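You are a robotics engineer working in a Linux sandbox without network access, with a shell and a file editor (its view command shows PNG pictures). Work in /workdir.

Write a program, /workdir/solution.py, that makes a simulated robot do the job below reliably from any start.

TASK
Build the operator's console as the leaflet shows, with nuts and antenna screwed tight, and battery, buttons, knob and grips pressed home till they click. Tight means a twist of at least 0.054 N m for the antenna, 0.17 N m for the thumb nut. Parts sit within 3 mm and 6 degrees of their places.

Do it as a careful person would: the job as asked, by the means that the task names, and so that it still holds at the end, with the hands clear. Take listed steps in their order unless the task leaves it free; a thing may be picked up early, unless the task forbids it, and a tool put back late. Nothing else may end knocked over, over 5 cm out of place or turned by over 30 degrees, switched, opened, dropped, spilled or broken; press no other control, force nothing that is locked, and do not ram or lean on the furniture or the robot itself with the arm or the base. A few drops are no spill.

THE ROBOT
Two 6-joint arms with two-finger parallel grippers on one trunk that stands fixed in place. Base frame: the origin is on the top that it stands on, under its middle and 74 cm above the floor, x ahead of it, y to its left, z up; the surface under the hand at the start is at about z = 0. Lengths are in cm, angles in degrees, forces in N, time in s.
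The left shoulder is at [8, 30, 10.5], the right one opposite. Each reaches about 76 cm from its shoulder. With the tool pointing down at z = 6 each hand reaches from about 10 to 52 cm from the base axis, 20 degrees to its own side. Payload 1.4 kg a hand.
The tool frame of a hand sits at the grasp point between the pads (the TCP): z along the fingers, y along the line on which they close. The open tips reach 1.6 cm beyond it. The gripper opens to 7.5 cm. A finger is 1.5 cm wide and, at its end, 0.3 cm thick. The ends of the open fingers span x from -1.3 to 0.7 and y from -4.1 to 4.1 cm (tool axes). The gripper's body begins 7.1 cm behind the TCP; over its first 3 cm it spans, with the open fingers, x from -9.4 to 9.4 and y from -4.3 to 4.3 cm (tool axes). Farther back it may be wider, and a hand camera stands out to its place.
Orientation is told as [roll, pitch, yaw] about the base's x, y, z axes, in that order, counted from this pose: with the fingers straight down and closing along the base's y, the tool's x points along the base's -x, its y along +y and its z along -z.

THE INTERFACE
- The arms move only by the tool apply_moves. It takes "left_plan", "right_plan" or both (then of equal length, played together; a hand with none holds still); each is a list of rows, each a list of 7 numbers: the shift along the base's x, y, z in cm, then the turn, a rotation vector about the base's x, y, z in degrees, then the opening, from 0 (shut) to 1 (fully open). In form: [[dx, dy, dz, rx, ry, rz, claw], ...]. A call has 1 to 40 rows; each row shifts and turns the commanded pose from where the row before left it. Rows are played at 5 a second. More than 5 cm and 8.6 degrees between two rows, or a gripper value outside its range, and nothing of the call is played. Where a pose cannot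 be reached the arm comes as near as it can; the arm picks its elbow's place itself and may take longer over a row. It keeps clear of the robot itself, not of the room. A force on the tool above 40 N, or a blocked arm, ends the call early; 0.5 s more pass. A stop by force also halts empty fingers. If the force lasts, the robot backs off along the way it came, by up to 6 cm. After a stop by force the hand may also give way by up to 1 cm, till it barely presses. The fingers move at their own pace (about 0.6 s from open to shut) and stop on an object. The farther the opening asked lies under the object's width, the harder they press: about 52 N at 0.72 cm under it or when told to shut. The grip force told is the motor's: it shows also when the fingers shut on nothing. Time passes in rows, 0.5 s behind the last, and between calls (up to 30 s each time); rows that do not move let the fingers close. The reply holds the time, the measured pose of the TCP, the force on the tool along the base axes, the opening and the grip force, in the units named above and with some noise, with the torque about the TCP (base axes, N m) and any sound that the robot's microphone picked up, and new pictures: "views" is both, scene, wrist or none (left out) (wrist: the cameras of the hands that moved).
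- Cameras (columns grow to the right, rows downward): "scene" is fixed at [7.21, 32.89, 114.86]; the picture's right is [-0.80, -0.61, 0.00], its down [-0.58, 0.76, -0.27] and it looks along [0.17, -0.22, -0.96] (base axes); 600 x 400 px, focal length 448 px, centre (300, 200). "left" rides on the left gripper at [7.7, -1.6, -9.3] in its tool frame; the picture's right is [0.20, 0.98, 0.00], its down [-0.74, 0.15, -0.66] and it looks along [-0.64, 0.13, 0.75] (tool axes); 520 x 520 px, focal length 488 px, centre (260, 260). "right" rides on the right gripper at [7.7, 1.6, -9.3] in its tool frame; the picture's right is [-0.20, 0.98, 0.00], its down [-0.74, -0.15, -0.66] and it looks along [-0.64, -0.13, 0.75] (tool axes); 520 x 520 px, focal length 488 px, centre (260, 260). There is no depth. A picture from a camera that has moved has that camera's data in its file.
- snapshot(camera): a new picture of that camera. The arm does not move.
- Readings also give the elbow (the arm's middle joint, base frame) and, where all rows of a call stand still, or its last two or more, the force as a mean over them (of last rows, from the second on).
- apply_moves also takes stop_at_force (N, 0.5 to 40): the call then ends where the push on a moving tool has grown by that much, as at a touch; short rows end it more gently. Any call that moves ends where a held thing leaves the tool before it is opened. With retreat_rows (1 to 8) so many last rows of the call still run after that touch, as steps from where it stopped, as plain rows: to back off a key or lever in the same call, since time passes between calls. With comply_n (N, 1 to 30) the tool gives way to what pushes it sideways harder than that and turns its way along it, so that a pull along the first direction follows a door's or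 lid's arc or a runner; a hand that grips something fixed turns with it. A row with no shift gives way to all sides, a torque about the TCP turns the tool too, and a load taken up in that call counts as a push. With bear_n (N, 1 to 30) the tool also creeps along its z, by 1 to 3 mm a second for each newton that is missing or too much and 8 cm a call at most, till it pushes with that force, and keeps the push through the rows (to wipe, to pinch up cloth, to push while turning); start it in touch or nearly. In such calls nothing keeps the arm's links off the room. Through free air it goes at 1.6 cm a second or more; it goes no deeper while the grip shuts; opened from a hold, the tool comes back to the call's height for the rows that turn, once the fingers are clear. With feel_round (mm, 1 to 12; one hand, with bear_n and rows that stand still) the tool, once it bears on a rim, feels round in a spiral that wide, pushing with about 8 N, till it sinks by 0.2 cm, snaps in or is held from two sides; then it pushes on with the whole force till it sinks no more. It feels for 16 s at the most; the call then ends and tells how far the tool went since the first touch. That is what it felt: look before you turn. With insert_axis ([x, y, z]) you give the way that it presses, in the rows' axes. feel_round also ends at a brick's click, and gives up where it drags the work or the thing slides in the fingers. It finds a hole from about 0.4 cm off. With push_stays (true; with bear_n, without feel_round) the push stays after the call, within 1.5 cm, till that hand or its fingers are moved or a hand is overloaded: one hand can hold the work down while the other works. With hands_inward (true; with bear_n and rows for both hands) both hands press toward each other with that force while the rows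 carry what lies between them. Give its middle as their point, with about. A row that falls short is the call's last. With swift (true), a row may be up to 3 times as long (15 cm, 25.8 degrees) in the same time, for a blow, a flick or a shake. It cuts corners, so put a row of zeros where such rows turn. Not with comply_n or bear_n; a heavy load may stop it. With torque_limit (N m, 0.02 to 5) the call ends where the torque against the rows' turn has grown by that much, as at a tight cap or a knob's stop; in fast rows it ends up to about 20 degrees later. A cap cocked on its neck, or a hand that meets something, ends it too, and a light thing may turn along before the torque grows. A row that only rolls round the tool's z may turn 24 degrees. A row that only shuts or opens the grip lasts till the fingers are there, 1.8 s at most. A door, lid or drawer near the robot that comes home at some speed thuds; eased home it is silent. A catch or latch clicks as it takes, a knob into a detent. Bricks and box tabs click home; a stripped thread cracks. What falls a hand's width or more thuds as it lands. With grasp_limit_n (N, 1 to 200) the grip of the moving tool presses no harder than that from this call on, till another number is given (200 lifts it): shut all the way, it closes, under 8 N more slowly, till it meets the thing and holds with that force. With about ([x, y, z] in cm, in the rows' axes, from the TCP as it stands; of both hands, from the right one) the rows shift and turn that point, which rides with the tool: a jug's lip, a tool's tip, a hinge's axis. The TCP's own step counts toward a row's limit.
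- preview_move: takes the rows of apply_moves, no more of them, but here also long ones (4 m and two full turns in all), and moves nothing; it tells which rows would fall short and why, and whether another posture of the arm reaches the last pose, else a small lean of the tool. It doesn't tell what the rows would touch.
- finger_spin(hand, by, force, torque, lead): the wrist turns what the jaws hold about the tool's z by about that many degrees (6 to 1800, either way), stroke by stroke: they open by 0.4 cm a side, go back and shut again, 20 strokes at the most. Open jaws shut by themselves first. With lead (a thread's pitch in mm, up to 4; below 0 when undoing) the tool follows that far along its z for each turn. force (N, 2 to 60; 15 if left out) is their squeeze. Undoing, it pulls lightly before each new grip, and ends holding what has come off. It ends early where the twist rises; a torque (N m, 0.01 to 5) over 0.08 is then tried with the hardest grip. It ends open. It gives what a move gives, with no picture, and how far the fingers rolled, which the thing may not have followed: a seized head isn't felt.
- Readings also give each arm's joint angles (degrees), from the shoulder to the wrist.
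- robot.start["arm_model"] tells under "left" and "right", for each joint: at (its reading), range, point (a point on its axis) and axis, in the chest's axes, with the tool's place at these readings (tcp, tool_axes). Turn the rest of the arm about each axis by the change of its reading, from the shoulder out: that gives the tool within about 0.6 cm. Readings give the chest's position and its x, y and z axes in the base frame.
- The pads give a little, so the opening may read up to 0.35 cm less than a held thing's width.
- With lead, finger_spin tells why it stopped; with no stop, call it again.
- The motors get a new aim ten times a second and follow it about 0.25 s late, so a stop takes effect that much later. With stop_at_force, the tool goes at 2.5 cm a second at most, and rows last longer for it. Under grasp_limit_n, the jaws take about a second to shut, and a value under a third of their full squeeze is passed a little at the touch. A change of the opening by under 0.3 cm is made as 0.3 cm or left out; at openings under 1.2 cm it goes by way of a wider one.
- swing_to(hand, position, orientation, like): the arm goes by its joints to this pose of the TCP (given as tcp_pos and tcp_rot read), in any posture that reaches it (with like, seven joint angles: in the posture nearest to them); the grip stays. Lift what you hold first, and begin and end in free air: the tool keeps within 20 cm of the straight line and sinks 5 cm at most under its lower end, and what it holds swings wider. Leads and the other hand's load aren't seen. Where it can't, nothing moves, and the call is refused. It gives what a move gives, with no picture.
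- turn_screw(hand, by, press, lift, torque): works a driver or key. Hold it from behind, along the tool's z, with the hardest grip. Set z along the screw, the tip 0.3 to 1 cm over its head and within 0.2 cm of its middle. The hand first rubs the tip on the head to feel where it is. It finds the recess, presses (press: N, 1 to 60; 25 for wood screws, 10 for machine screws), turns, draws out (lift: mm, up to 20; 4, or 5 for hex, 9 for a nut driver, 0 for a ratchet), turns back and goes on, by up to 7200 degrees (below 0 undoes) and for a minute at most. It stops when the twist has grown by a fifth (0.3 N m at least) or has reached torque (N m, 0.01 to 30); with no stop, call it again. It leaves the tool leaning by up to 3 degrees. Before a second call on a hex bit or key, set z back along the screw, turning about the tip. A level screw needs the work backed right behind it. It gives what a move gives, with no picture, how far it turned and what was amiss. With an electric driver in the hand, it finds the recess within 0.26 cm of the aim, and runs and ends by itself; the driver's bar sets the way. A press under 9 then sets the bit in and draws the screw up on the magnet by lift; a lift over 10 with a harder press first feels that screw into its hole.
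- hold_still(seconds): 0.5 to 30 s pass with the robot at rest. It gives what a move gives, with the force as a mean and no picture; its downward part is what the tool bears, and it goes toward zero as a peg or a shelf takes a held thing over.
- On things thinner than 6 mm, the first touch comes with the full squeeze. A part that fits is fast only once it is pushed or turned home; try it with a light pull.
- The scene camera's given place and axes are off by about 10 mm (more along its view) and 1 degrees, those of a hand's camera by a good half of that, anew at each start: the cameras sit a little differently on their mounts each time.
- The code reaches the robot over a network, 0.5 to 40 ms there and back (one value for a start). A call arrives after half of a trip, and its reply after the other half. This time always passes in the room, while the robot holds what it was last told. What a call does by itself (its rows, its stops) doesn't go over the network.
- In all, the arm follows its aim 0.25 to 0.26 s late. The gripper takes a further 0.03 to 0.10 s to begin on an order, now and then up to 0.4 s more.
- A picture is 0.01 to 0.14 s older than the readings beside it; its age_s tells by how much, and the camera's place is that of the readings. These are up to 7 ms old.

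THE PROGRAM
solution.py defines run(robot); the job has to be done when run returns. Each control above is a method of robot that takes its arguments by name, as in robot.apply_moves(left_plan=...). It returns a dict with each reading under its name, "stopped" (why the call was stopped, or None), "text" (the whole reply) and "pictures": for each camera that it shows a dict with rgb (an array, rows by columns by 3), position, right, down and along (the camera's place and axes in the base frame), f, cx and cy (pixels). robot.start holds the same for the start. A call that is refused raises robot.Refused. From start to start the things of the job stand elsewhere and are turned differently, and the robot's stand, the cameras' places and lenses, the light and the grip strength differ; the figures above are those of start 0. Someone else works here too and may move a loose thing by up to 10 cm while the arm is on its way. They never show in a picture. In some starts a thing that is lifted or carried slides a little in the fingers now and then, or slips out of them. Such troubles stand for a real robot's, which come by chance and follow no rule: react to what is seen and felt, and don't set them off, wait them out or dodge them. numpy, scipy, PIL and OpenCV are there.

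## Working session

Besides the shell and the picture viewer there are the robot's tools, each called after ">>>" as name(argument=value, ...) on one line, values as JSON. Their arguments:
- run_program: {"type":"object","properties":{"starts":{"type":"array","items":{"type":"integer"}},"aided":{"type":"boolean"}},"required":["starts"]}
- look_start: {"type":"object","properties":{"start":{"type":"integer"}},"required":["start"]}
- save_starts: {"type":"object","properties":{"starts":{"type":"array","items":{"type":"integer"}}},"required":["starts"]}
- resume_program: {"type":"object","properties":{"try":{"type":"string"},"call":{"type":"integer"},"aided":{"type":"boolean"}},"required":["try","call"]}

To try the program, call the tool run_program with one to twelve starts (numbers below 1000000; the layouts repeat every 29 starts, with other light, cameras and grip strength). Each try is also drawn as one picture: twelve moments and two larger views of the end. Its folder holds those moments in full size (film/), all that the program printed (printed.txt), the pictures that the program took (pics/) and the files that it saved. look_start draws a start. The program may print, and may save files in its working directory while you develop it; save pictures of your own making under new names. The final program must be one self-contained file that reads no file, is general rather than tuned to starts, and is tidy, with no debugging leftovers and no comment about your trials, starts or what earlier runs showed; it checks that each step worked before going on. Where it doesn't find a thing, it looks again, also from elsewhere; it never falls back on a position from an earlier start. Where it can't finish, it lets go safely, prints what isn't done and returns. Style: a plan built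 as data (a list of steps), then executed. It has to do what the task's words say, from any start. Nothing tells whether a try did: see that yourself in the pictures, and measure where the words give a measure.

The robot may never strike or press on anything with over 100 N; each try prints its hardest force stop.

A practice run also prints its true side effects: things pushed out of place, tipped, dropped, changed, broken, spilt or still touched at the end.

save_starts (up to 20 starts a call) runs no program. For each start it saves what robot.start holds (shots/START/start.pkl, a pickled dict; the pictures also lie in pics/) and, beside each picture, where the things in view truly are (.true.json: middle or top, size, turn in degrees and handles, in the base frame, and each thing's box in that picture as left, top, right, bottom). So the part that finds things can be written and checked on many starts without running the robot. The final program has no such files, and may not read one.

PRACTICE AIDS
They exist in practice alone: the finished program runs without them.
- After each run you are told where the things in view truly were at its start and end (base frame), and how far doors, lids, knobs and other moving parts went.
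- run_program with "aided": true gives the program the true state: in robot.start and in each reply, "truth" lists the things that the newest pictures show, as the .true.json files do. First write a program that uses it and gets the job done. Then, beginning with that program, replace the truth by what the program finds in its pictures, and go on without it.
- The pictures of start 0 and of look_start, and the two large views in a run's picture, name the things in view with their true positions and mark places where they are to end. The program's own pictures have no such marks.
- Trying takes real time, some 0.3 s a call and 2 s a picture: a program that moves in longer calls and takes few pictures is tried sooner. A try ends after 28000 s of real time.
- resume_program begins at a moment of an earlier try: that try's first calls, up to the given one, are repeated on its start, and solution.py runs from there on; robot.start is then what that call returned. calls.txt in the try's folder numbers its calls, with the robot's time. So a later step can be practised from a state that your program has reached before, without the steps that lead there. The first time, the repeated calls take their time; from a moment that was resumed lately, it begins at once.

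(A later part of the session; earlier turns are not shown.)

```bash
cd /workdir; cat src/g_paths.py src/h_plan.py src/d_arm.py
```

```text
# ----------------------------------------------------------------------------------------------
# Room to move: the hand as a cloud of balls, everything else as upright boxes with round corners
# ----------------------------------------------------------------------------------------------

PARK = np.array([0.0, -38.0, 112.0, 82.0, 90.0, 0.0])
CRUISE = 8.5
TRUNK = [[0, 0, 0, 5.5, 5.5, 5.5, -1, 13], [0, 0, 0, 4, 4, 4, -1, 200],
         *([6, y, 0, 3.4, 10.2, 1, -1, 2] for y in (-30, 30)), *([6, y, 0, 4, 4, 4, -1, 15] for y in (-30, 30))]
FEET = np.array([[6, 30], [6, -30], [0, 0]])


def feet_near(frame):
    """The ways from a pose to those feet of the arms and the trunk that a hand there might meet."""
    return [way for way in FEET - frame[:2, 3] if norm(way) < 20]


def between(a, b, spacing):
    return np.linspace(a, b, int(np.linalg.norm(np.subtract(b, a), axis=-1).max() / spacing) + 2)


def finger_cloud():
    rings = np.vstack([between(a, b, 0.9)[:-1] for a, b in zip(FINGER, FINGER[1:])])
    return np.vstack([between(ring[a], ring[b], 0.7) for ring in rings for a, b in ((0, 1), (3, 2))])


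def body_cloud():
    under = [(x, y, -7.9, 0.8) for x in np.linspace(-8.7, 8.7, 14) for y in np.linspace(-3.7, 3.7, 7)]
    sides = [(x, y, -10.5, 2.3) for x in np.linspace(-7.6, 7.9, 6) for y in (-2.5, 2.5)]
    return np.array(under + sides + [(-4.4, 0, -14, 5.5)])


FINGER_CLOUD, BODY_CLOUD = finger_cloud(), body_cloud()


def hand_cloud(opening):
    one = np.c_[FINGER_CLOUD + [0, opening / 2, 0], np.zeros(len(FINGER_CLOUD))]
    return np.vstack([one, one * [1, -1, 1, 1], BODY_CLOUD])


def part_cloud(kind, frame):
    """The sides and the underside of a part."""
    points = []
    for rings, _ in kind.bulk:
        rings = rings[:, ::2] if rings.shape[1] > 12 and np.ptp(rings[0], axis=0).max() < 5 else rings
        lines = [*zip(rings[0], rings[-1]), *zip(rings[0], np.roll(rings[0], 1, 0)), *zip(rings[0], rings[0, ::-1])]
        points += [between(a, b, 1.0) for a, b in lines]
    points = np.unique((np.vstack(points) / 0.3).round(), axis=0) * 0.3
    return np.c_[carry(frame, points), np.zeros(len(points))]


def boxes_of(kind, ground, rest):
    """Rows of x, y, yaw, half length, half width, corner radius, bottom and top."""
    rows = []
    for rings, _ in kind.bulk:
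        points = carry(rest, rings.reshape(-1, 3))
        low, high = points.min(0), points.max(0)
        half, middle = (high - low)[:2] / 2, (high + low) / 2
        corner = (half.sum() - np.abs(points - middle)[:, :2].sum(1).max()) / (2 - np.sqrt(2))
        rows.append([*carry(ground, middle)[:2], yaw_of(ground), *half, min(corner, *half), -1, high[2]])
    return rows


class Room:
    """What an arm has to keep clear of."""

    def __init__(self, arm, wall, but=None):
        self.arm, world = arm, arm.world
        self.boxes = [*TRUNK, [0, wall + 50, 0, 200, 50, 0, -1, 200], [8, -30 * arm.side, 0, 22, 7, 5, 14, 50]]
        for thing in world.things:
            if thing.known and thing is not but:
                self.boxes += boxes_of(thing.kind, world.ground(thing), thing.rest)

    def gaps(self, balls, table=True, boxes=None):
        """How far each ball (x, y, z, radius) stays from everything, up to 3 cm."""
        flat = balls.reshape(-1, 4).astype(np.float32)
        x, y, z, radius = np.ascontiguousarray(flat.T)
        gaps = np.minimum(z - radius, 3) if table else np.full(len(z), 3.0)
        low, high = (flat[:, :3] - flat[:, 3:]).min(0) - 3, (flat[:, :3] + flat[:, 3:]).max(0) + 3
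        for cx, cy, yaw, length, width, corner, bottom, top in boxes or self.boxes:
            cos, sin = np.cos(np.radians(yaw)), np.sin(np.radians(yaw))
            dx, dy = abs(cos) * length + abs(sin) * width, abs(sin) * length + abs(cos) * width
            if cx + dx < low[0] or cx - dx > high[0] or cy + dy < low[1] or cy - dy > high[1] or top < low[2]:
                continue
            near = np.flatnonzero((np.abs(x - cx) - radius < dx + 3) & (np.abs(y - cy) - radius < dy + 3)
                                  & (z - radius < top + 3))
            u = np.abs((x[near] - cx) * cos + (y[near] - cy) * sin) - length + corner
            v = np.abs((y[near] - cy) * cos - (x[near] - cx) * sin) - width + corner
            side = np.hypot(u.clip(0), v.clip(0)) + np.maximum(u, v).clip(None, 0) - corner
            over = np.maximum(z[near] - top, bottom - z[near])
            gap = np.hypot(side.clip(0), over.clip(0)) + np.maximum(side, over).clip(None, 0)
            gaps[near] = np.minimum(gaps[near], gap - radius[near])
        return gaps.reshape(balls.shape[:-1])

    def balls(self, postures, cloud):
        tool, pivots, _ = self.arm.chain.links(self.arm.true(postures))
        tool, pivots = self.arm.stand() @ tool, carry(self.arm.stand(), pivots)
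        points = cloud[:, :3] @ tool[:, :3, :3].swapaxes(1, 2) + tool[:, None, :3, 3]
        points = np.concatenate([points, pivots[:, 2:5], (pivots[:, 2:3] + pivots[:, 3:4]) / 2], 1)
        radii = np.broadcast_to(np.r_[cloud[:, 3], 6, 5, 4.5, 5][:, None], points.shape[:2] + (1,))
        return np.concatenate([points, radii], 2)

    def clearance(self, postures, cloud, table=True):
        return self.gaps(self.balls(postures, cloud), table).min(1) if len(postures) else np.zeros(0)

    def retreat(self, tools, rise):
        """The shifts that take tools up by rise and, close to the arm's foot, away from that between the jaws."""
        away = (tools[..., :3, 3] - self.arm.chain.pivots[0]) * [1, 1, 0]
        free = unit(np.cross(tools[..., :3, 1], UP))
        run = np.clip(17 - np.linalg.norm(away, axis=-1, keepdims=True), 0, max(rise - 1.5, 0))
        return UP * rise + run * free * (free * unit(away)).sum(-1, keepdims=True)

    def permits(self, tool, opening):
        """Asks the robot whether it finds the way down to a pose clear of its own body."""
        arm = self.arm
        down = self.column(arm.posture(tool)[0], 7)[::-1]
        frames = arm.chain.place(np.vstack([np.linspace(arm.aim, down[0], 9)[1:-1], down]))
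        rows = rows_of(arm.sent, frames, opening / WIDEST)[0]
        return "fall short" not in arm.robot.preview_move(**{arm.name + "_plan": rows})["text"]

    def risk(self, tool, opening):
        """What it costs that the hand comes close to the robot's own body at a pose."""
        cost = np.inf
        for spare, price in ((0.4, 4.0), (1.3, 0.0)):
            if not all(self.permits(pose([*spare * unit(way), -0.2]) @ tool, opening) for way in feet_near(tool)):
                break
            cost = price
        return cost

    def column(self, q, height):
        """Postures above q, a centimetre apart; where the wrist is at its end the tool tips over."""
        arm, count = self.arm, int(np.ceil(max(height, 0.01)))
        tool = arm.tool(q)
        goals = np.array([pose(self.retreat(tool, rise)) @ tool for rise in np.linspace(0, height, count + 1)])
        postures, margins = arm.posture(goals, q)
        postures[0] = q
        for number in range(1, count + 1):
            if margins[number] < 2 or np.abs(postures[number] - postures[number - 1]).max() > 9:
                postures[number], margins[number + 1:] = postures[number - 1], 0
                slopes = arm.chain.motions(postures[number], PAD)[:3, :3]
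                shift = goals[number, :3, 3] - goals[number - 1, :3, 3]
                postures[number, :3] += np.linalg.solve(slopes @ slopes.T + 3e-4 * np.eye(3), slopes @ shift)
        return postures

    def route(self, start, goal, cloud, level=0.0):
        """A way up, across and down again, as low as it can be but not under level; None if there is none."""
        lows = [(ball[:, 2] - ball[:, 3]).min() for ball in self.balls(np.array([start, goal]), cloud)]
        for top in np.arange(max(level, min(lows)), max(22, min(lows) + 1), 1.5):
            up, down = self.column(start, max(top - lows[0], 0)), self.column(goal, max(top - lows[1], 0))
            count = int(4 * strides(self.arm.chain.place(np.linspace(up[-1], down[-1], 6))).sum()) + 2
            across = np.linspace(up[-1], down[-1], min(count, 60))
            balls = self.balls(across, cloud)
            if (balls[..., 2] - balls[..., 3]).min() > level - 0.5 and self.gaps(balls).min() > 1.2:
                return [*up[1:], *down[::-1]]
        return None

    def viewpoint(self, spot, distance):
        """A posture from which the hand's camera looks down on a spot as steeply as it can."""
        arm = self.arm
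        views = [(slant, turn([0, 0, bearing]) @ turn([0, slant, 0]) @ turn([0, 0, roll]) @ DOWN)
                 for slant in (0, 12, 24, 36) for bearing in range(0, 360 if slant else 1, 45)
                 for roll in range(0, 360, 30)]
        cameras = np.array([pose(spot - axes @ [0, -0.08 * distance, distance], axes) for _, axes in views])
        postures, margins = arm.posture(cameras @ inv(arm.mount()))
        costs = np.array([slant for slant, _ in views]) + 0.08 * np.abs(postures - arm.link).max(1)
        usable = np.flatnonzero(margins > 4)
        balls = self.balls(postures[usable], hand_cloud(WIDEST)[::3]) if len(usable) else np.zeros((0, 1, 4))
        usable = usable[(self.gaps(balls).min(1) > 2.9) & (balls[..., 2].min(1) > CRUISE)] if len(usable) else usable
        return postures[usable[costs[usable].argmin()]] if len(usable) else None
# ----------------------------------------------------------------------------------------------
# The plan, in the leaflet's order
# ----------------------------------------------------------------------------------------------

# A part goes onto a base at a place in the console; its underside first meets that at entry and ends at seat.
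# A wide part has to pass other things closely before that, from the height gate on.
Step = namedtuple("Step", "part base place entry seat action gate", defaults=[0.0])

PLAN = [
    *[Step("joystick module", "case", at, POCKET, FLOOR, "lay") for at in STICKS],
    Step("radio module", "case", RADIO, POCKET, FLOOR, "lay"),
    Step("battery", "case", BATTERY, POCKET, FLOOR, "press"),
    Step("circuit board", "case", (0, 0), 2.1, STANDOFF, "lay", RIM),
    Step("face panel", "case", (0, 0), STUD, RIM, "lay", STICK),
    *[Step("thumb nut", "case", at, STUD, FACE, "screw") for at in STUDS],
    Step("antenna", "radio module", RADIO, STEM, 4.5, "screw"),
    *[Step(name + " button", "circuit board", at, STEM, 4.6, "press") for name, (_, at) in KEYS.items()],
    Step("stop button", "circuit board", STOP, STEM, 4.6, "press"),
    Step("dial knob", "circuit board", DIAL, STEM, 4.5, "press"),
    *[Step("dust boot", "joystick module", at, STICK, FACE, "lay") for at in STICKS],
    *[Step("ball grip", "joystick module", at, STICK, 7.0, "press") for at in STICKS],
]


# ----------------------------------------------------------------------------------------------
# Choosing a hand and a grip, and a place to set a part down where no single grip will do
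# ----------------------------------------------------------------------------------------------

LEANS = np.array([0, 8, -8, 16, -16, 25, -25, 35, -35, 45, -45])
LEAN_COST = {"lay": 0.08, "press": 0.25, "screw": 1e3}
RELAY_COST = 9.0
GAPES, LET_GO = (1.8, 1.0), 0.8
Grip = namedtuple("Grip", "arm tool width opening")


def grips_of(kind):
    """Poses of the tool on a part, and the part's width there, as (like turns, unlike turns, leans) arrays."""
    yaws = np.arange(0, 360, 90 if kind.period else 15).reshape(-1, max(kind.period // 90, 1))
    levels = np.maximum(kind.level, 0.8 + 0.5 * np.sin(np.radians(np.abs(LEANS))))
    tools = np.array([[pose(UP * level, turn([0, 0, yaw]) @ turn([0, -lean, 0]) @ DOWN) @ pose(-PAD)
                       for lean, level in zip(LEANS, levels)] for yaw in yaws.ravel()]).reshape(*yaws.shape, -1, 4, 4)
    widths = np.array(kind.widths)[yaws // 90 % len(kind.widths)]
    return tools, np.broadcast_to(widths[..., None], tools.shape[:3])


def rate(room, tools, openings, rise, spare=0.12):
    """The costs of working at these poses of the tool, coming straight down from rise above them."""
    arm, flat = room.arm, tools.reshape(-1, 4, 4)
    openings, costs = np.broadcast_to(openings, tools.shape[:-2]).ravel(), np.full(len(flat), np.inf)
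    postures, margins = arm.posture(flat)
    least = 1.5 + 12 * spare
    usable = np.flatnonzero(margins > least)
    if len(usable):
        margins[usable] = np.minimum(margins[usable], arm.posture(pose(UP * rise) @ flat[usable], postures[usable])[1])
        usable = usable[margins[usable] > least]
    for opening in np.unique(openings[usable]):
        chosen = usable[openings[usable] == opening]
        balls = room.balls(postures[chosen], hand_cloud(opening))
        shifts = [np.pad(room.retreat(flat[chosen], height), ((0, 0), (0, 1)))[:, None] for height in (0, 1.5, 4)]
        gaps = np.min([room.gaps(balls + shift, table=False).min(1) for shift in shifts], axis=0)
        sight = np.degrees(np.arccos(-(flat[chosen] @ arm.mount())[:, 2, 2]))
        cost = 25 / margins[chosen] + 8 * (1 - gaps).clip(0) ** 2 + (sight - 45).clip(0) / 5
        costs[chosen] = np.where(np.minimum(gaps, (balls[..., 2] - balls[..., 3]).min(1)) > spare, cost, np.inf)
    return costs.reshape(tools.shape[:-2])


def free_places(room, kind, arms, near):
    """Free places on the table for a thing, those first that suit these arms."""
    frames = np.array([pose([x, y, 0], yaw=yaw) for x in range(13, 50, 2) for y in range(-48, 49, 2)
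                       for yaw in range(0, kind.period or 1, 30)])
    spots = frames[:, :2, 3]
    strain = sum(((np.linalg.norm(spots - arm.chain.pivots[0, :2], axis=1) - 33) / 6) ** 2 for arm in arms)
    strain += np.linalg.norm(spots - near, axis=1) / 20
    length, width = kind.shape.corners[:, :2, None].max(0)
    cloud = np.array([(*x, *y, 0.3) for x in between(-length, length, 2) for y in between(-width, width, 2)])
    chosen = []
    for frame in frames[strain.argsort()]:
        if all(norm(frame[:2, 3] - other[:2, 3]) > 3.5 or abs(yaw_of(inv(frame) @ other)) > 20 for other in chosen):
            gap = room.gaps(np.c_[carry(frame, cloud), np.zeros(len(cloud))], table=False).min()
            if gap > (1.6 if kind.shape.size > 10 else 2.2):
                chosen.append(frame)
                yield frame


class Planner:
    """The cheapest way for a loose thing to a seat: its cost, the grip and, if it needs one, a relay on the table."""

    def __init__(self, rooms, thing, seat, step, gape):
        self.rooms, self.thing, self.gape, self.asked, kind = rooms, thing, gape, set(), thing.kind
        self.tools, self.widths = grips_of(kind)
        self.frame = rooms[0].arm.world.frame(thing)
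        rise = max(step.entry + 1, step.gate) - step.seat
        self.drops = np.array([rate(room, seat @ self.tools, self.widths + LET_GO, rise) for room in rooms]).min(1)
        self.drops = self.drops * (2 if kind.tight else 1) + LEAN_COST[step.action] * np.abs(LEANS)
        self.picks = self.takes(self.tools)
        self.cost, self.grip = self.pair(self.picks, self.drops, self.tools, True)
        self.relay = None
        if self.cost > self.drops.min() + RELAY_COST + 3:
            self.seek_relay(*self.awkward_picks())

    def on_table(self, frame, tools):
        return np.array([rate(room, frame @ tools, self.widths + self.gape, 1.5) for room in self.rooms])

    def takes(self, tools):
        """The costs of taking the thing where it is; grips like those that have failed cost more."""
        costs = self.on_table(self.frame, tools)
        for side, axes in self.thing.failures:
            costs[side] += 5 * (((self.frame @ tools)[..., :3, :3] * axes).sum((-1, -2)) > 2.85)
        return costs

    def awkward_picks(self):
        """Where the hand has no room to take a thing squarely, it tilts across its jaws."""
        anywhere = np.zeros(self.drops.shape)
        choices = [(self.pair(self.picks, anywhere, self.tools, True)[0], self.picks, self.tools)]
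        for tilt in (9, -9, 16, -16) if choices[0][0] > 7 else ():
            tools = pose(UP * 0.025 * abs(tilt)) @ self.tools @ pose(PAD, turn([tilt, 0, 0])) @ pose(-PAD)
            picks = self.takes(tools) + 3 + 0.25 * abs(tilt)
            choices.append((self.pair(picks, anywhere, tools, True)[0], picks, tools))
        return min(choices, key=lambda choice: choice[0])[1:]

    def pair(self, picks, drops, tools, ask=False):
        """The best grip for both ends of a carry. The robot may be asked whether its body leaves room for it."""
        while True:
            totals = picks + drops[:, None] + 0.03 * np.abs(LEANS)
            best = np.unravel_index(totals.argmin(), totals.shape)
            room, tool, width = self.rooms[best[0]], tools[best[1:]], self.widths[best[1:]]
            if not ask or np.isinf(totals[best]) or (room, tool.tobytes()) in self.asked:
                return totals[best], Grip(room.arm, tool, width, width + self.gape)
            self.asked.add((room, tool.tobytes()))
            picks[best] += room.risk(self.frame @ tool, width + self.gape)

    def seek_relay(self, picks, tools):
        least = picks.min() + self.drops.min() + RELAY_COST
        arms = [self.rooms[costs.reshape(2, -1).min(1).argmin()].arm for costs in (picks, self.drops)]
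        places = free_places(self.rooms[0], self.thing.kind, arms, self.frame[:2, 3])
        for count, frame in zip(range(60 if np.isfinite(least) else 0), places):
            there = self.on_table(frame, self.tools)
            first, grip = self.pair(picks, there.min(1), tools, True)
            cost = first + self.pair(there, self.drops, self.tools)[0] + RELAY_COST - 4
            if cost < self.cost:
                self.cost, self.grip, self.relay = cost, grip, frame
            if self.cost < least + 0.3 * count:
                return
# ----------------------------------------------------------------------------------------------
# Arms: kinematics, and joint commands that allow for friction
# ----------------------------------------------------------------------------------------------

JOINTS = [0, 1, 3, 4, 5, 6]
STIFFNESS = np.radians([80.0, 80.0, 80.0, 10.0, 10.0, 10.0])
MASSES = np.triu(np.tile([1.4, 1.0, 0.45, 0.4, 0.7], (6, 1)), -1)
SAG = np.array([0.0, 0.04, 0.0, 0.5, 0.7, 0.0])
PLAY = np.array([0.15, 0.03, 0.0, 0.06, 0.1, 0.17])
MOUNTS = {"left": nudge(np.array([7.73, -1.63, -9.33, -34.32, -27.97, 74.70])),
          "right": nudge(np.array([7.73, 1.63, -9.33, -29.48, -36.25, 96.82]))}


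class Chain:
    """The joints of one arm. All methods take one posture or an array of them."""

    def __init__(self, model, chest):
        self.rest, self.range = np.array(model["at"])[JOINTS], np.array(model["range"])[JOINTS]
        self.pivots, self.axes = np.array(model["point"])[JOINTS] + chest, unit(np.array(model["axis"])[JOINTS])
        self.tool = pose(np.add(model["tcp"], chest), turn(turn_of(np.array(model["tool_axes"]).T)))
        self.twists = np.zeros((6, 4, 4))
        self.twists[:, :3, :3] = np.cross(np.eye(3), self.axes[:, None])
        self.twists[:, :3, 3] = np.cross(self.pivots, self.axes)

    def links(self, q):
        """The tool's pose, and a point on and the direction of each joint's axis."""
        angles = np.radians(q - self.rest)[..., None, None]
        frames = np.eye(4) + np.sin(angles) * self.twists + (1 - np.cos(angles)) * (self.twists @ self.twists)
        for joint in range(1, 6):
            frames[..., joint, :, :] = frames[..., joint - 1, :, :] @ frames[..., joint, :, :]
        pivots = (frames[..., :3, :3] @ self.pivots[:, :, None])[..., 0] + frames[..., :3, 3]
        return frames[..., 5, :, :] @ self.tool, pivots, (frames[..., :3, :3] @ self.axes[:, :, None])[..., 0]

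    def place(self, q):
        return self.links(q)[0]

    def solve(self, goal, q, rounds=25):
        """The posture nearest to q that puts the tool at the goal, and by how much it misses."""
        q = np.broadcast_to(q, goal.shape[:-2] + (6,)).copy()
        for _ in range(rounds):
            tool, pivots, axes = self.links(q)
            rest = goal[..., :3, :3] @ tool[..., :3, :3].swapaxes(-1, -2)
            twist = (rest - rest.swapaxes(-1, -2))[..., [2, 0, 1], [1, 2, 0]]
            twist = unit(twist) * np.arctan2(np.linalg.norm(twist, axis=-1), np.einsum("...ii", rest) - 1)[..., None]
            error = np.concatenate([goal[..., :3, 3] - tool[..., :3, 3], 20 * twist], -1)
            if np.abs(error).max() < 1e-4:
                break
            slopes = np.concatenate([np.cross(axes, tool[..., None, :3, 3] - pivots), 20 * axes], -1)
            step = np.linalg.solve(slopes @ slopes.swapaxes(-1, -2) + 0.3 * np.eye(6), slopes @ error[..., None])
            step = np.degrees(step[..., 0])
            q += step * np.minimum(1, 25 / (np.abs(step).max(-1, keepdims=True) + 1e-9))
        return q, np.abs(error).max(-1)

    def margin(self, q):
        return np.minimum(q - self.range[:, 0], self.range[:, 1] - q).min(-1)

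    def motions(self, q, point):
        """How a degree of each joint shifts a point of the tool and turns the tool."""
        tool, pivots, axes = self.links(q)
        return np.c_[np.radians(np.cross(axes, carry(tool, point) - pivots)), axes]

    def torques(self, q, point, force):
        """What a force (N) at a point means for each joint (N m)."""
        _, pivots, axes = self.links(q)
        return (axes * np.cross(point - pivots, force)).sum(-1) / 100

    def weight(self, q):
        """The torques with which the arm's own weight loads its joints."""
        tool, pivots, axes = self.links(q)
        hand = tool[..., None, :3, :] @ [1.0, 0.0, -10.0, 1.0]
        centres = np.concatenate([(pivots[..., 1:3, :] + pivots[..., 2:4, :]) / 2, pivots[..., 4:, :], hand], -2)
        moments = MASSES @ centres - MASSES.sum(1)[:, None] * pivots
        return (axes * np.cross(moments, -0.0981 * UP)).sum(-1)

    def drag(self, q):
        """How far each joint trails its command."""
        return np.array([0.42, 0.35, 0.4, 0.75, 0.8, 0.9]) + [0, 0.11, 0.12, 0, 0, 0] * np.abs(self.weight(q))
```

```bash
cd /workdir; cat src/b_parts.py src/c_vision.py
```

```text
# ----------------------------------------------------------------------------------------------
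# The things on the table. The console's axes: x to the operator's right, y to the back, z up
# ----------------------------------------------------------------------------------------------

TABLE, SHADE, HOLE = (85, 112, 132), (44, 58, 70), (12, 12, 12)
BLACK, RUBBER, WHITE, PAPER = (29, 31, 32), (58, 63, 64), (150, 154, 152), (160, 163, 160)
GREY, LIP, BEIGE, STEEL, TIN = (102, 104, 102), (126, 128, 127), (133, 133, 122), (100, 118, 130), (118, 117, 110)
GREEN, YELLOW, BLUE, RED, ORANGE = (26, 82, 44), (152, 122, 20), (27, 62, 122), (128, 32, 29), (140, 65, 23)
BRASS, KNURL, RESIN, SCREEN, LIME = (114, 86, 19), (76, 76, 42), (17, 46, 26), (79, 93, 77), (115, 142, 12)

FLOOR, STANDOFF, POCKET, RIM, FACE, STEM, STUD, STICK = 0.7, 1.2, 1.5, 4.0, 4.4, 5.3, 5.4, 7.9
STICKS = [(-8.0, -4.0), (8.0, -4.0)]
STUDS = [(-10.8, 0.6), (10.8, 0.6)]
PINS = [(4.2, 1.8), (-4.2, -1.5)]
KEYS = {"green": (GREEN, (-4.05, -4.3)), "yellow": (YELLOW, (-1.35, -4.3)),
        "blue": (BLUE, (1.35, -4.3)), "white": (WHITE, (4.05, -4.3))}
BATTERY, RADIO, DIAL, STOP = (-8.0, 4.2), (7.8, 4.4), (-2.8, 4.5), (2.6, 4.4)
PAINT = 0.004


def ring(colour, outer, inner, middle, z, at):
    return [rod(colour, outer, z, z + PAINT, at), rod(middle, inner, z, z + 2 * PAINT, at)]


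def peg(colour, radius, z0, z1, at=(0, 0)):
    return lathe(colour, (radius, z0), (radius, z1 - 0.19), (radius - 0.09, z1), at=at)


def pocket(length, width, at):
    solids = []
    for side in range(4):
        span, breadth = (width, length) if side % 2 else (length, width)
        foot, top = (oblong(0.167, breadth + 0.11) + [span / 2 + gap, 0] for gap in (0.175, 0.27))
        wall = [stack(GREY, [foot, top], [FLOOR, POCKET]), stack(LIP, [top, top], [POCKET, POCKET + PAINT])]
        solids += moved(wall, pose([*at, 0], yaw=90 * side))
    return solids


def case_solids():
    outer, inner = oblong(25, 15, 0.8), oblong(24.2, 14.2)
    corners = (outer[2::6] + outer[3::6]) / 2
    solids = [block(GREY, 24.2, 14.2, 0, FLOOR)]
    for side in range(4):
        after = (side + 1) % 4
        wall = [corners[side], *np.roll(outer, -6 * side, 0)[3:9], corners[after], inner[after], inner[side]]
        solids.append(stack(BEIGE, [wall, wall], [0, RIM]))
    for at in STICKS:
        solids += pocket(3.4, 3.4, at)
    solids += pocket(3.6, 2.8, RADIO) + pocket(4.4, 2.8, BATTERY)
    solids.append(block(RED, 0.87, 2.55, FLOOR, FLOOR + 0.04, (-9.59, 4.2)))
    solids += [rod(LIP, 0.38, FLOOR, STANDOFF, (x, y)) for x in (-4.2, 4.2) for y in (-5.4, 5.4)]
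    solids += [rod(LIP, 0.47, FLOOR, STANDOFF, at) for at in PINS]
    for at in STUDS:
        solids += [rod(GREY, 0.63, FLOOR, RIM, at), rod(WHITE, 0.29, RIM, STUD, at)]
    return solids + moved([block(ORANGE, 20, 1.36, 0, PAINT, (0, 2.11))], pose([0, -7.5, 0], turn([90, 0, 0])))


def board_solids():
    solids = [block(RESIN, 10.4, 12.2, 0, 0.2), block(BLACK, 2.2, 1.95, 0.2, 1.4)]
    solids += [block(WHITE, 0.23, 2.0, 0.2, 2.0, (0.44 * fin - 1.1, 0)) for fin in range(6)]
    for at in PINS:
        solids += ring(BRASS, 0.54, 0.34, SHADE, 0.2, at)
    for at in [at for _, at in KEYS.values()] + [DIAL, STOP]:
        size = 1.97 if at == STOP else 1.36
        solids += [block(BLACK, size, size, 0.2, 2.16, at), peg(STEEL if at == DIAL else WHITE, 0.3, 2.16, 4.1, at)]
    return solids


def panel_solids():
    solids = [block(BLACK, 25, 15, 0, 0.4, corner=0.8), block(BLACK, 5.55, 2.38, 0.4, 1.81),
              block(SCREEN, 4.83, 1.67, 1.81, 1.81 + PAINT), rod(SHADE, 0.62, 0.4, 0.4 + PAINT, RADIO)]
    for colour, at in KEYS.values():
        solids += ring(colour, 1.228, 0.955, BLACK, 0.4, at)
    solids += ring(WHITE, 1.56, 1.38, BLACK, 0.4, DIAL) + ring(YELLOW, 2.236, 0.836, BLACK, 0.4, STOP)
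    solids += [rod(SHADE, 1.03, 0.4, 0.4 + PAINT, at) for at in STICKS]
    return solids + [rod(HOLE, 0.335, 0.4, 0.4 + PAINT, at) for at in STUDS]


def leaflet_solids():
    sheet = [block(PAPER, 42, 29.7, -0.3, 0, (0, 14.85)), block(BLACK, 11.2, 7.9, 0, PAINT, (12, 5.1))]
    return moved(sheet, pose([0, 0, 0.5], turn([58, 0, 0])))


class Kind:
    """A sort of thing: its looks, the turn after which it looks the same, and how it is gripped.

    level is the height at which the pads take it; widths are its sizes there along its y and x.
    bulk stands for it where the hand has to keep clear of it. A soft thing gives in the grip and is held gently.
    tight is the twist (N m) to which a thing has to be screwed.
    """

    def __init__(self, name, solids, period=0, level=None, widths=(), count=1, bulk=None, soft=False, tight=0.0):
        self.name, self.shape, self.period, self.count = name, Shape(solids), period, count
        self.level, self.widths, self.soft, self.tight = level, widths, soft, tight
        self.bulk = bulk or [solid for solid in solids if np.ptp(solid[0].reshape(-1, 3), axis=0).min() > 0.1]
        self.palette = np.unique(self.shape.colours, axis=0)

    def pinched(self, opening):
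        """Its shape between the fingers."""
        share = np.clip((opening + 0.1) / self.widths[0], 0.5, 1)
        return Shape(moved(self.shape.solids, np.diag([1, share, 1, 1]))) if self.soft else self.shape


KINDS = {kind.name: kind for kind in [
    Kind("case", case_solids(), 360),
    Kind("leaflet", leaflet_solids(), 360,
         bulk=[block(PAPER, 43, 18 - y, 0, 3 + 1.75 * y, (0, 8.7 + y / 2)) for y in np.arange(0, 15, 1.5)]),
    Kind("ball in its dish", [lathe(LIME, *dome(3.3, 4.0, 3.3, -48))],
         bulk=[rod(BLACK, 7.4, 0, 2.7), rod(LIME, 3.7, 0, 7.7)]),
    Kind("face panel", panel_solids(), 360, 1.15, (2.38, 5.55)),
    Kind("circuit board", board_solids(), 360, 1.25, (2.0, 2.43)),
    Kind("joystick module", [block(BLACK, 3.4, 3.4, 0, 2.3), lathe(WHITE, (1.22, 2.3), (1.08, 2.85)),
                             peg(STEEL, 0.3, 2.85, 7.2)], 90, 1.85, (3.4, 3.4), count=2),
    Kind("radio module", [block(RESIN, 3.6, 2.8, 0, 0.42), block(STEEL, 3.59, 2.79, 0.42, 2.15),
                          block(TIN, 3.59, 2.79, 2.15, 2.15 + PAINT), rod(BRASS, 0.405, 2.15, 4.0),
                          peg(BRASS, 0.32, 4.0, 4.6)], 180, 1.8, (2.8, 3.6)),
    Kind("battery", [block(BLUE, 4.4, 2.8, 0, 2.35), block(RED, 1.04, 2.8, 2.35, 2.35 + PAINT, (-1.68, 0))]
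         + [block(WHITE, *bar, 2.35, 2.35 + 2 * PAINT, (-1.7, 0)) for bar in ((0.75, 0.26), (0.26, 0.75))],
         360, 1.85, (2.8, 4.4)),
    Kind("antenna", [rod(KNURL, 0.7, 0, 1.79), lathe(BLACK, (0.58, 1.79), (0.485, 5.9), (0.29, 6.2))],
         level=1.2, widths=(1.4,), tight=0.054),
    Kind("dust boot", [rod((44, 48, 51), 1.7, 0, 0.79), rod((55, 59, 62), 1.255, 0.79, 1.31),
                       rod((70, 74, 76), 0.8, 1.31, 1.83), rod(HOLE, 0.33, 1.83, 1.83 + PAINT)],
         level=0.8, widths=(3.4,), count=2, soft=True),
    Kind("stop button", [rod((60, 14, 14), 0.9, 0, 1.02),
                         lathe(RED, (1.59, 1.02), (1.59, 1.86), (1.27, 2.16), (0.87, 2.42), (0.4, 2.58))],
         level=1.3, widths=(3.2,)),
    Kind("ball grip", [lathe(ORANGE, (0.82, 0), *dome(1.34, 1.38, 1.36, -32))], level=1.4, widths=(2.7,), count=2),
    Kind("dial knob", [lathe(STEEL, (1.1, 0), (0.995, 1.8)), rod(TIN, 0.987, 1.8, 1.8 + PAINT)],
         level=1.1, widths=(2.2,)),
    Kind("thumb nut", [rod(KNURL, 0.62, 0, 0.4), rod(KNURL, 1.08, 0.4, 1.5), *ring(BRASS, 1.08, 0.313, HOLE, 1.5, (0, 0))],
         level=1.05, widths=(2.2,), count=2, tight=0.17),
    *[Kind(name + " button", [lathe(colour, (0.9, 0), (0.84, 1.39))], level=1.0, widths=(1.8,))
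      for name, (colour, _) in KEYS.items()]]}

# One finger in the tool's frame, ring by ring from the tip, when the gripper is shut.
FINGER = np.array([[[0.63, 0.0, 1.6], [-0.41, 0.0, 1.55], [-0.16, 0.15, 1.55], [0.695, 0.27, 1.61]],
                   [[0.724, 0.0, 0.1], [-1.59, 0.0, 0.26], [-1.34, 0.15, 0.26], [0.7, 0.75, -1.08]],
                   [[0.647, 0.126, -2.0], [-2.61, 0.07, -0.85], [-2.36, 0.22, -0.85], [0.728, 1.1, -2.0]],
                   [[0.847, 0.385, -5.9], [-5.13, 0.24, -3.64], [-4.88, 0.39, -3.64], [0.69, 2.42, -5.09]],
                   [[0.7, 0.6, -7.5], [-9.4, 0.4, -5.0], [-9.2, 1.0, -5.0], [0.18, 2.44, -7.5]]])
PAD = np.array([0.0, 0.0, 1.0])
WIDEST = 7.5


def fingers(opening):
    return Shape([(((FINGER + [0, opening / 2, 0]) * [1, side, 1])[first:first + 2], BLACK)
                  for side in (1, -1) for first in range(4)])
# ----------------------------------------------------------------------------------------------
# Vision: the edges that a shape should show are matched to those of a picture
# ----------------------------------------------------------------------------------------------

def hue(colours):
    """Two measures of tint and one of brightness."""
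    colours = np.asarray(colours, np.float32)
    logs = np.log(colours + 0.3 * colours.mean(-1, keepdims=True) + 6)
    return np.stack([logs[..., 0] - logs[..., 1], logs[..., 2] - logs[..., 1], logs.mean(-1)], -1)


def likeness(seen, expected):
    seen, expected = hue(seen), hue(expected)
    tint = 0.085 + 0.24 * np.linalg.norm(expected[..., :2], axis=-1)
    gaps = seen - expected
    return np.exp(-0.5 * ((gaps[..., :2] ** 2).sum(-1) / tint ** 2 + (gaps[..., 2] / 0.6) ** 2))


def balance(pixels, gains):
    """The gain that gives the table, the bluest large area, its own colour; gains keeps those of earlier pictures."""
    red, blue, light = (hue(pixels * np.median(gains, axis=0)) - hue(TABLE)).T
    table = (np.abs(blue - red - 0.08) < 0.2) & (np.abs(blue + red) < 0.16) & (light > -0.7)
    if table.mean() > 0.06:
        table &= blue - red > np.quantile((blue - red)[table], 0.8) - 0.1
        gains.append(TABLE / np.median(pixels[table], axis=0))
    return np.float32(gains[-1])


class Picture:
    """A hand camera's picture, balanced on the table's colour. The rows that show the gripper's body are cut off."""

    def __init__(self, data, gains):
        self.smooth = cv2.GaussianBlur(np.asarray(data["rgb"], np.float32)[:-44], (0, 0), 0.7)
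        self.smooth *= balance(self.smooth[::4, ::4].reshape(-1, 3), gains)
        self.focal = float(data["f"])
        self.centre = np.array([data["cx"], data["cy"]], float) - 0.5
        self.size = np.array(self.smooth.shape[1::-1])
        self.up = -UP
        self.hand = []

    def project(self, points):
        return self.centre + self.focal * points[..., :2] / np.maximum(points[..., 2:], 0.5)

    def rays(self, pixels):
        pixels = np.asarray(pixels, float)
        return np.concatenate([(pixels - self.centre) / self.focal, np.ones(pixels.shape[:-1] + (1,))], -1)

    def inside(self, pixels, border=4):
        return ((pixels > border) & (pixels < self.size - 1 - border)).all(-1)

    def sample(self, pixels):
        grid = np.ascontiguousarray(pixels, np.float32)
        return cv2.remap(self.smooth, grid, None, cv2.INTER_LINEAR, borderMode=cv2.BORDER_REPLICATE)

    @cached_property
    def bare(self):
        """Where the picture shows the table, lit or in shadow."""
        tints = hue(cv2.GaussianBlur(self.smooth, (0, 0), 1.2)) - hue(TABLE)
        return (np.linalg.norm(tints[..., :2], axis=-1) < 0.095) & (np.abs(tints[..., 2] + 0.2) < 0.8)

    @cached_property
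    def slopes(self):
        half = cv2.pyrDown(self.smooth)
        both = np.dstack([cv2.Sobel(half, cv2.CV_32F, *order, scale=1 / 8) for order in ((1, 0), (0, 1))])
        return np.pad(both / (np.linalg.norm(both, axis=2, keepdims=True) + 4), ((64, 64), (64, 64), (0, 0)))

    def frames(self, shape, frame):
        """The corners of the box in which a shape appears, or None where it is out of view."""
        points = carry(frame, shape.corners)
        flat = self.project(points[points[:, 2] > 2])
        if len(flat) and (flat.max(0) > 0).all() and (flat.min(0) < self.size).all():
            return flat.min(0), flat.max(0)
        return None

    def cover(self, bodies):
        mask = np.zeros(self.size[::-1], np.uint8)
        for shape, frame in bodies:
            for rings, _ in shape.solids:
                flat = np.clip(self.project(carry(frame, rings.reshape(-1, 3))), -5000, 5000)
                cv2.fillConvexPoly(mask, cv2.convexHull(flat.round().astype(np.int32)), 1)
        return mask

    def cast(self, bodies, pixels):
        """Depth, colour, shading and body number of what (shape, pose) pairs would show at the pixels."""
        depth, owner = np.full(len(pixels), np.inf), np.full(len(pixels), -1)
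        colour, shade = np.tile(np.array(TABLE, float), (len(pixels), 1)), np.full((len(pixels), 1), 0.8)
        rays = self.rays(pixels)
        for number, (shape, frame) in enumerate(bodies):
            flat = self.project(carry(frame, shape.corners))
            starts = [span[0] for span in shape.spans]
            low, high = np.minimum.reduceat(flat, starts), np.maximum.reduceat(flat, starts)
            near = ((pixels[:, 0] >= low[:, :1]) & (pixels[:, 0] <= high[:, :1])
                    & (pixels[:, 1] >= low[:, 1:]) & (pixels[:, 1] <= high[:, 1:]))
            normals = shape.normals @ frame[:3, :3].T
            offsets = shape.offsets + normals @ frame[:3, 3]
            light = 0.72 + 0.28 * normals @ self.up
            for solid in np.flatnonzero(near.any(1)):
                _, first, last = shape.spans[solid]
                chosen = np.flatnonzero(near[solid])
                slope = rays[chosen] @ normals[first:last].T
                reach = offsets[first:last] / np.where(slope == 0, 1e-12, slope)
                entries = np.where(slope < 0, reach, 0.0)
                face, entry = entries.argmax(1), entries.max(1)
                hit = (entry < np.where(slope >= 0, reach, np.inf).min(1)) & (entry < depth[chosen]) & (entry > 0)
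                chosen = chosen[hit]
                depth[chosen], owner[chosen] = entry[hit], number
                colour[chosen], shade[chosen, 0] = shape.colours[solid], light[first + face[hit]]
        return depth, colour, shade, owner


class Edges:
    """Points on the visible edges of a shape, each with the change of colour to expect across it."""

    def __init__(self, picture, shape, frame, others=(), most=700):
        facing = shape.normals @ inv(frame)[:3, 3] > shape.offsets
        one, two = facing[shape.edges[:, 2]], facing[shape.edges[:, 3]]
        ends = shape.edges[(one ^ two) | (shape.sharp & one), :2]
        corners = carry(frame, shape.corners)
        ends = ends[(corners[ends, 2] > 2).all(1)]
        flat = picture.project(corners)
        along = flat[ends[:, 1]] - flat[ends[:, 0]]
        lengths = np.linalg.norm(along, axis=1)
        total = np.r_[0, np.cumsum(lengths)]
        marks = np.arange(1.0, total[-1], np.clip(total[-1] / (3 * most), 2.0, 8.0))
        which = np.searchsorted(total, marks) - 1
        share = ((marks - total[which]) / lengths[which])[:, None]
        ends, across = ends[which], unit(along[which]) @ [[0, 1], [-1, 0]]
        points = corners[ends[:, 0]] * (1 - share) + corners[ends[:, 1]] * share
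        pixels = picture.project(points)
        keep = np.flatnonzero(picture.inside(pixels))
        probes = pixels[keep] + across[keep] * np.array([0, 0.8, -0.8])[:, None, None]
        depth, colour, shade, _ = picture.cast([(shape, frame), *others, *picture.hand], probes.reshape(-1, 2))
        depth, (_, one, two) = depth.reshape(3, -1), (colour * shade).reshape(3, -1, 3)
        sides = np.array([one - two, 0.6 * one - two, one - 0.6 * two, 0.33 * one - two, one - 0.33 * two]).transpose(1, 0, 2)
        strength = np.linalg.norm(one - two, axis=1)
        painted = np.linalg.norm(np.subtract(*colour.reshape(3, -1, 3)[1:]), axis=1) > 0
        sides[~painted] = sides[~painted, :1]
        good = np.flatnonzero((depth[0] > points[keep, 2] - 0.08) & (strength > 14)
                              & (depth[1:].min(0) > points[keep, 2] - 0.6))
        good = good[::len(good) // most + 1]
        keep = keep[good]
        self.picture, self.ends, self.share, self.across = picture, ends[keep], share[keep], across[keep]
        self.local, self.pixels = carry(inv(frame), points[keep]), pixels[keep]
        self.contrasts, self.strength, self.trust = unit(sides[good]), strength[good], 0.3 + 0.7 * painted[good]

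    def __len__(self):
        return len(self.pixels)

    def scan(self, reach):
        """Finds the picture's edges of the expected colour change within reach pixels of each point."""
        steps = np.arange(-reach - 1.5, reach + 1.6, 0.5)
        line = self.pixels[:, None] + steps[:, None] * self.across[:, None]
        side = (self.across @ [[0, 1], [-1, 0]])[:, None]
        profile = (self.picture.sample(line + side) + self.picture.sample(line - side)) / 2
        slope = profile[:, 2:] - profile[:, :-2]
        response = (slope @ self.contrasts.swapaxes(1, 2) * [1, 0.8, 0.8, 0.7, 0.7]).max(-1).clip(0)
        response = response ** 3 / ((slope ** 2).sum(-1) + 1e-6)
        left, middle, right = response[:, :-2], response[:, 1:-1], response[:, 2:]
        peak = (middle > left) & (middle >= right) & (middle > 1.5)
        self.offsets = steps[2:-2] + np.where(peak, (left - right) / (4 * (left + right - 2 * middle) - 1e-9), 0)
        self.merit = peak * middle ** 2 / (middle ** 2 + (2.5 + 0.04 * self.strength[:, None]) ** 2)

    def shift(self, frame):
        """How far each point lies across its edge at this pose, and how that changes with a small step."""
        points = carry(frame, self.local)
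        moved_by = ((self.picture.project(points) - self.pixels) * self.across).sum(1)
        pull = np.c_[self.across, -(self.across * points[:, :2]).sum(1) / points[:, 2]]
        pull = (pull * self.picture.focal / points[:, 2:]) @ frame[:3, :3]
        return moved_by, np.c_[pull, np.radians(np.cross(self.local, pull))]

    def match(self, moved_by, spread):
        """The likeliest distance from each point to its edge, and the weight that it deserves."""
        gaps = self.offsets - moved_by[:, None]
        odds = self.merit * np.exp(-0.5 * np.minimum((gaps / spread) ** 2, 60))
        total = odds.sum(1)
        return (odds * gaps).sum(1) / (total + 1e-9), total / (total + 0.3)


class Sight:
    """How much of a shape should be in view, and whether its colours or those of the table are there."""

    def __init__(self, picture, shape, frame, others=()):
        self.share = self.area = self.likeness = self.bare = self.alone = 0.0
        box = picture.frames(shape, frame)
        if box is None:
            return
        low, high = np.maximum(box[0] - 5, -300), np.minimum(box[1] + 5, picture.size + 300)
        grid = low + (high - low) * (np.indices((26, 26)).reshape(2, -1).T + 0.5) / 26
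        depth, colour, shade, owner = picture.cast([(shape, frame)], grid)
        free = picture.inside(grid, 1) & (picture.cast([*others, *picture.hand], grid)[0] >= depth)
        shown, beside = free & (owner == 0), free & (owner < 0)
        if shown.any():
            bare = picture.bare[tuple(np.clip(grid, 0, picture.size - 1).astype(int).T[::-1])]
            self.share, self.area = shown.sum() / (owner == 0).sum(), shown.mean() * np.prod(high - low)
            self.likeness = float(likeness(picture.sample(grid[None, shown])[0], (colour * shade)[shown]).mean())
            self.bare, self.alone = bare[shown].mean(), bare[beside].sum() / max(beside.sum(), 1)


def fit(picture, shape, guess, doubt, others=(), start=None, reach=8):
    """Refines a pose in the camera's frame; doubt is the covariance of the guess, in the shape's axes.

    Returns the pose, the share of the expected edges that were found, and the information gained.
    """
    frame, prior = guess if start is None else start, np.linalg.inv(doubt)
    score, gained = 0.0, np.zeros((6, 6))
    for spreads in (np.geomspace(reach / 1.8, 1.2, 10), [1.3, 1.0, 0.8, 0.8, 0.7, 0.7]):
        edges = Edges(picture, shape, frame, others)
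        if len(edges) < 12:
            return frame, 0.0, np.zeros((6, 6))
        edges.scan(np.ceil(2 * spreads[0]))
        for spread in spreads:
            moved_by, slopes = edges.shift(frame)
            gaps, weights = edges.match(moved_by, spread)
            weighted = slopes.T * weights * edges.trust / (spread ** 2 * (1.5 + len(edges) / 100))
            gained = weighted @ slopes
            step = np.linalg.solve(gained + prior, weighted @ gaps - prior @ step_of(inv(guess) @ frame))
            frame = frame @ nudge(step)
        found = weights * np.exp(-0.5 * (gaps / 0.9) ** 2)
        score = 1.35 * np.average(found, weights=np.minimum(edges.strength, 80) * edges.trust)
    return frame, score, gained


def slide(picture, shape, frame, reach, deep=0.0, others=()):
    """Shifts a pose by up to reach pixels across the line of sight and deep cm along it, to where it matches best."""
    edges = Edges(picture, shape, frame, others, most=160)
    if len(edges) < 12:
        return frame, 0.0
    span, middle = int(min(reach / 2 + 1, 63)), carry(frame, edges.local.mean(0))
    wanted = (edges.across[:, :, None] * edges.contrasts[:, :1]).reshape(-1, 6)
    wanted = (wanted * np.sqrt(edges.trust[:, None])).astype(np.float32)
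    count = int(deep / norm(middle) * norm(edges.pixels.std(0)) / 3 + 0.5)
    results = []
    for depth in np.arange(-count, count + 1) * deep / (count + 0.5):
        trial = pose(unit(middle) * depth) @ frame
        pixels = np.clip(picture.project(carry(trial, edges.local)), 0, picture.size - 1)
        votes = np.zeros((2 * span + 1, 2 * span + 1), np.float32)
        for (column, row), change in zip(np.round(pixels / 2).astype(int) + 64, wanted):
            window = picture.slopes[row - span:row + span + 1, column - span:column + span + 1]
            votes += np.maximum(window @ change, 0) ** 2
        row, column = np.unravel_index(votes.argmax(), votes.shape)
        target = picture.rays(picture.project(middle) + 2.0 * np.array([column - span, row - span]))
        swing = np.degrees(np.cross(unit(middle), unit(target)))
        results.append((pose(axes=turn(swing)) @ trial, votes.max() / (edges.trust.sum() + 10)))
    return max(results, key=lambda result: result[1])
```

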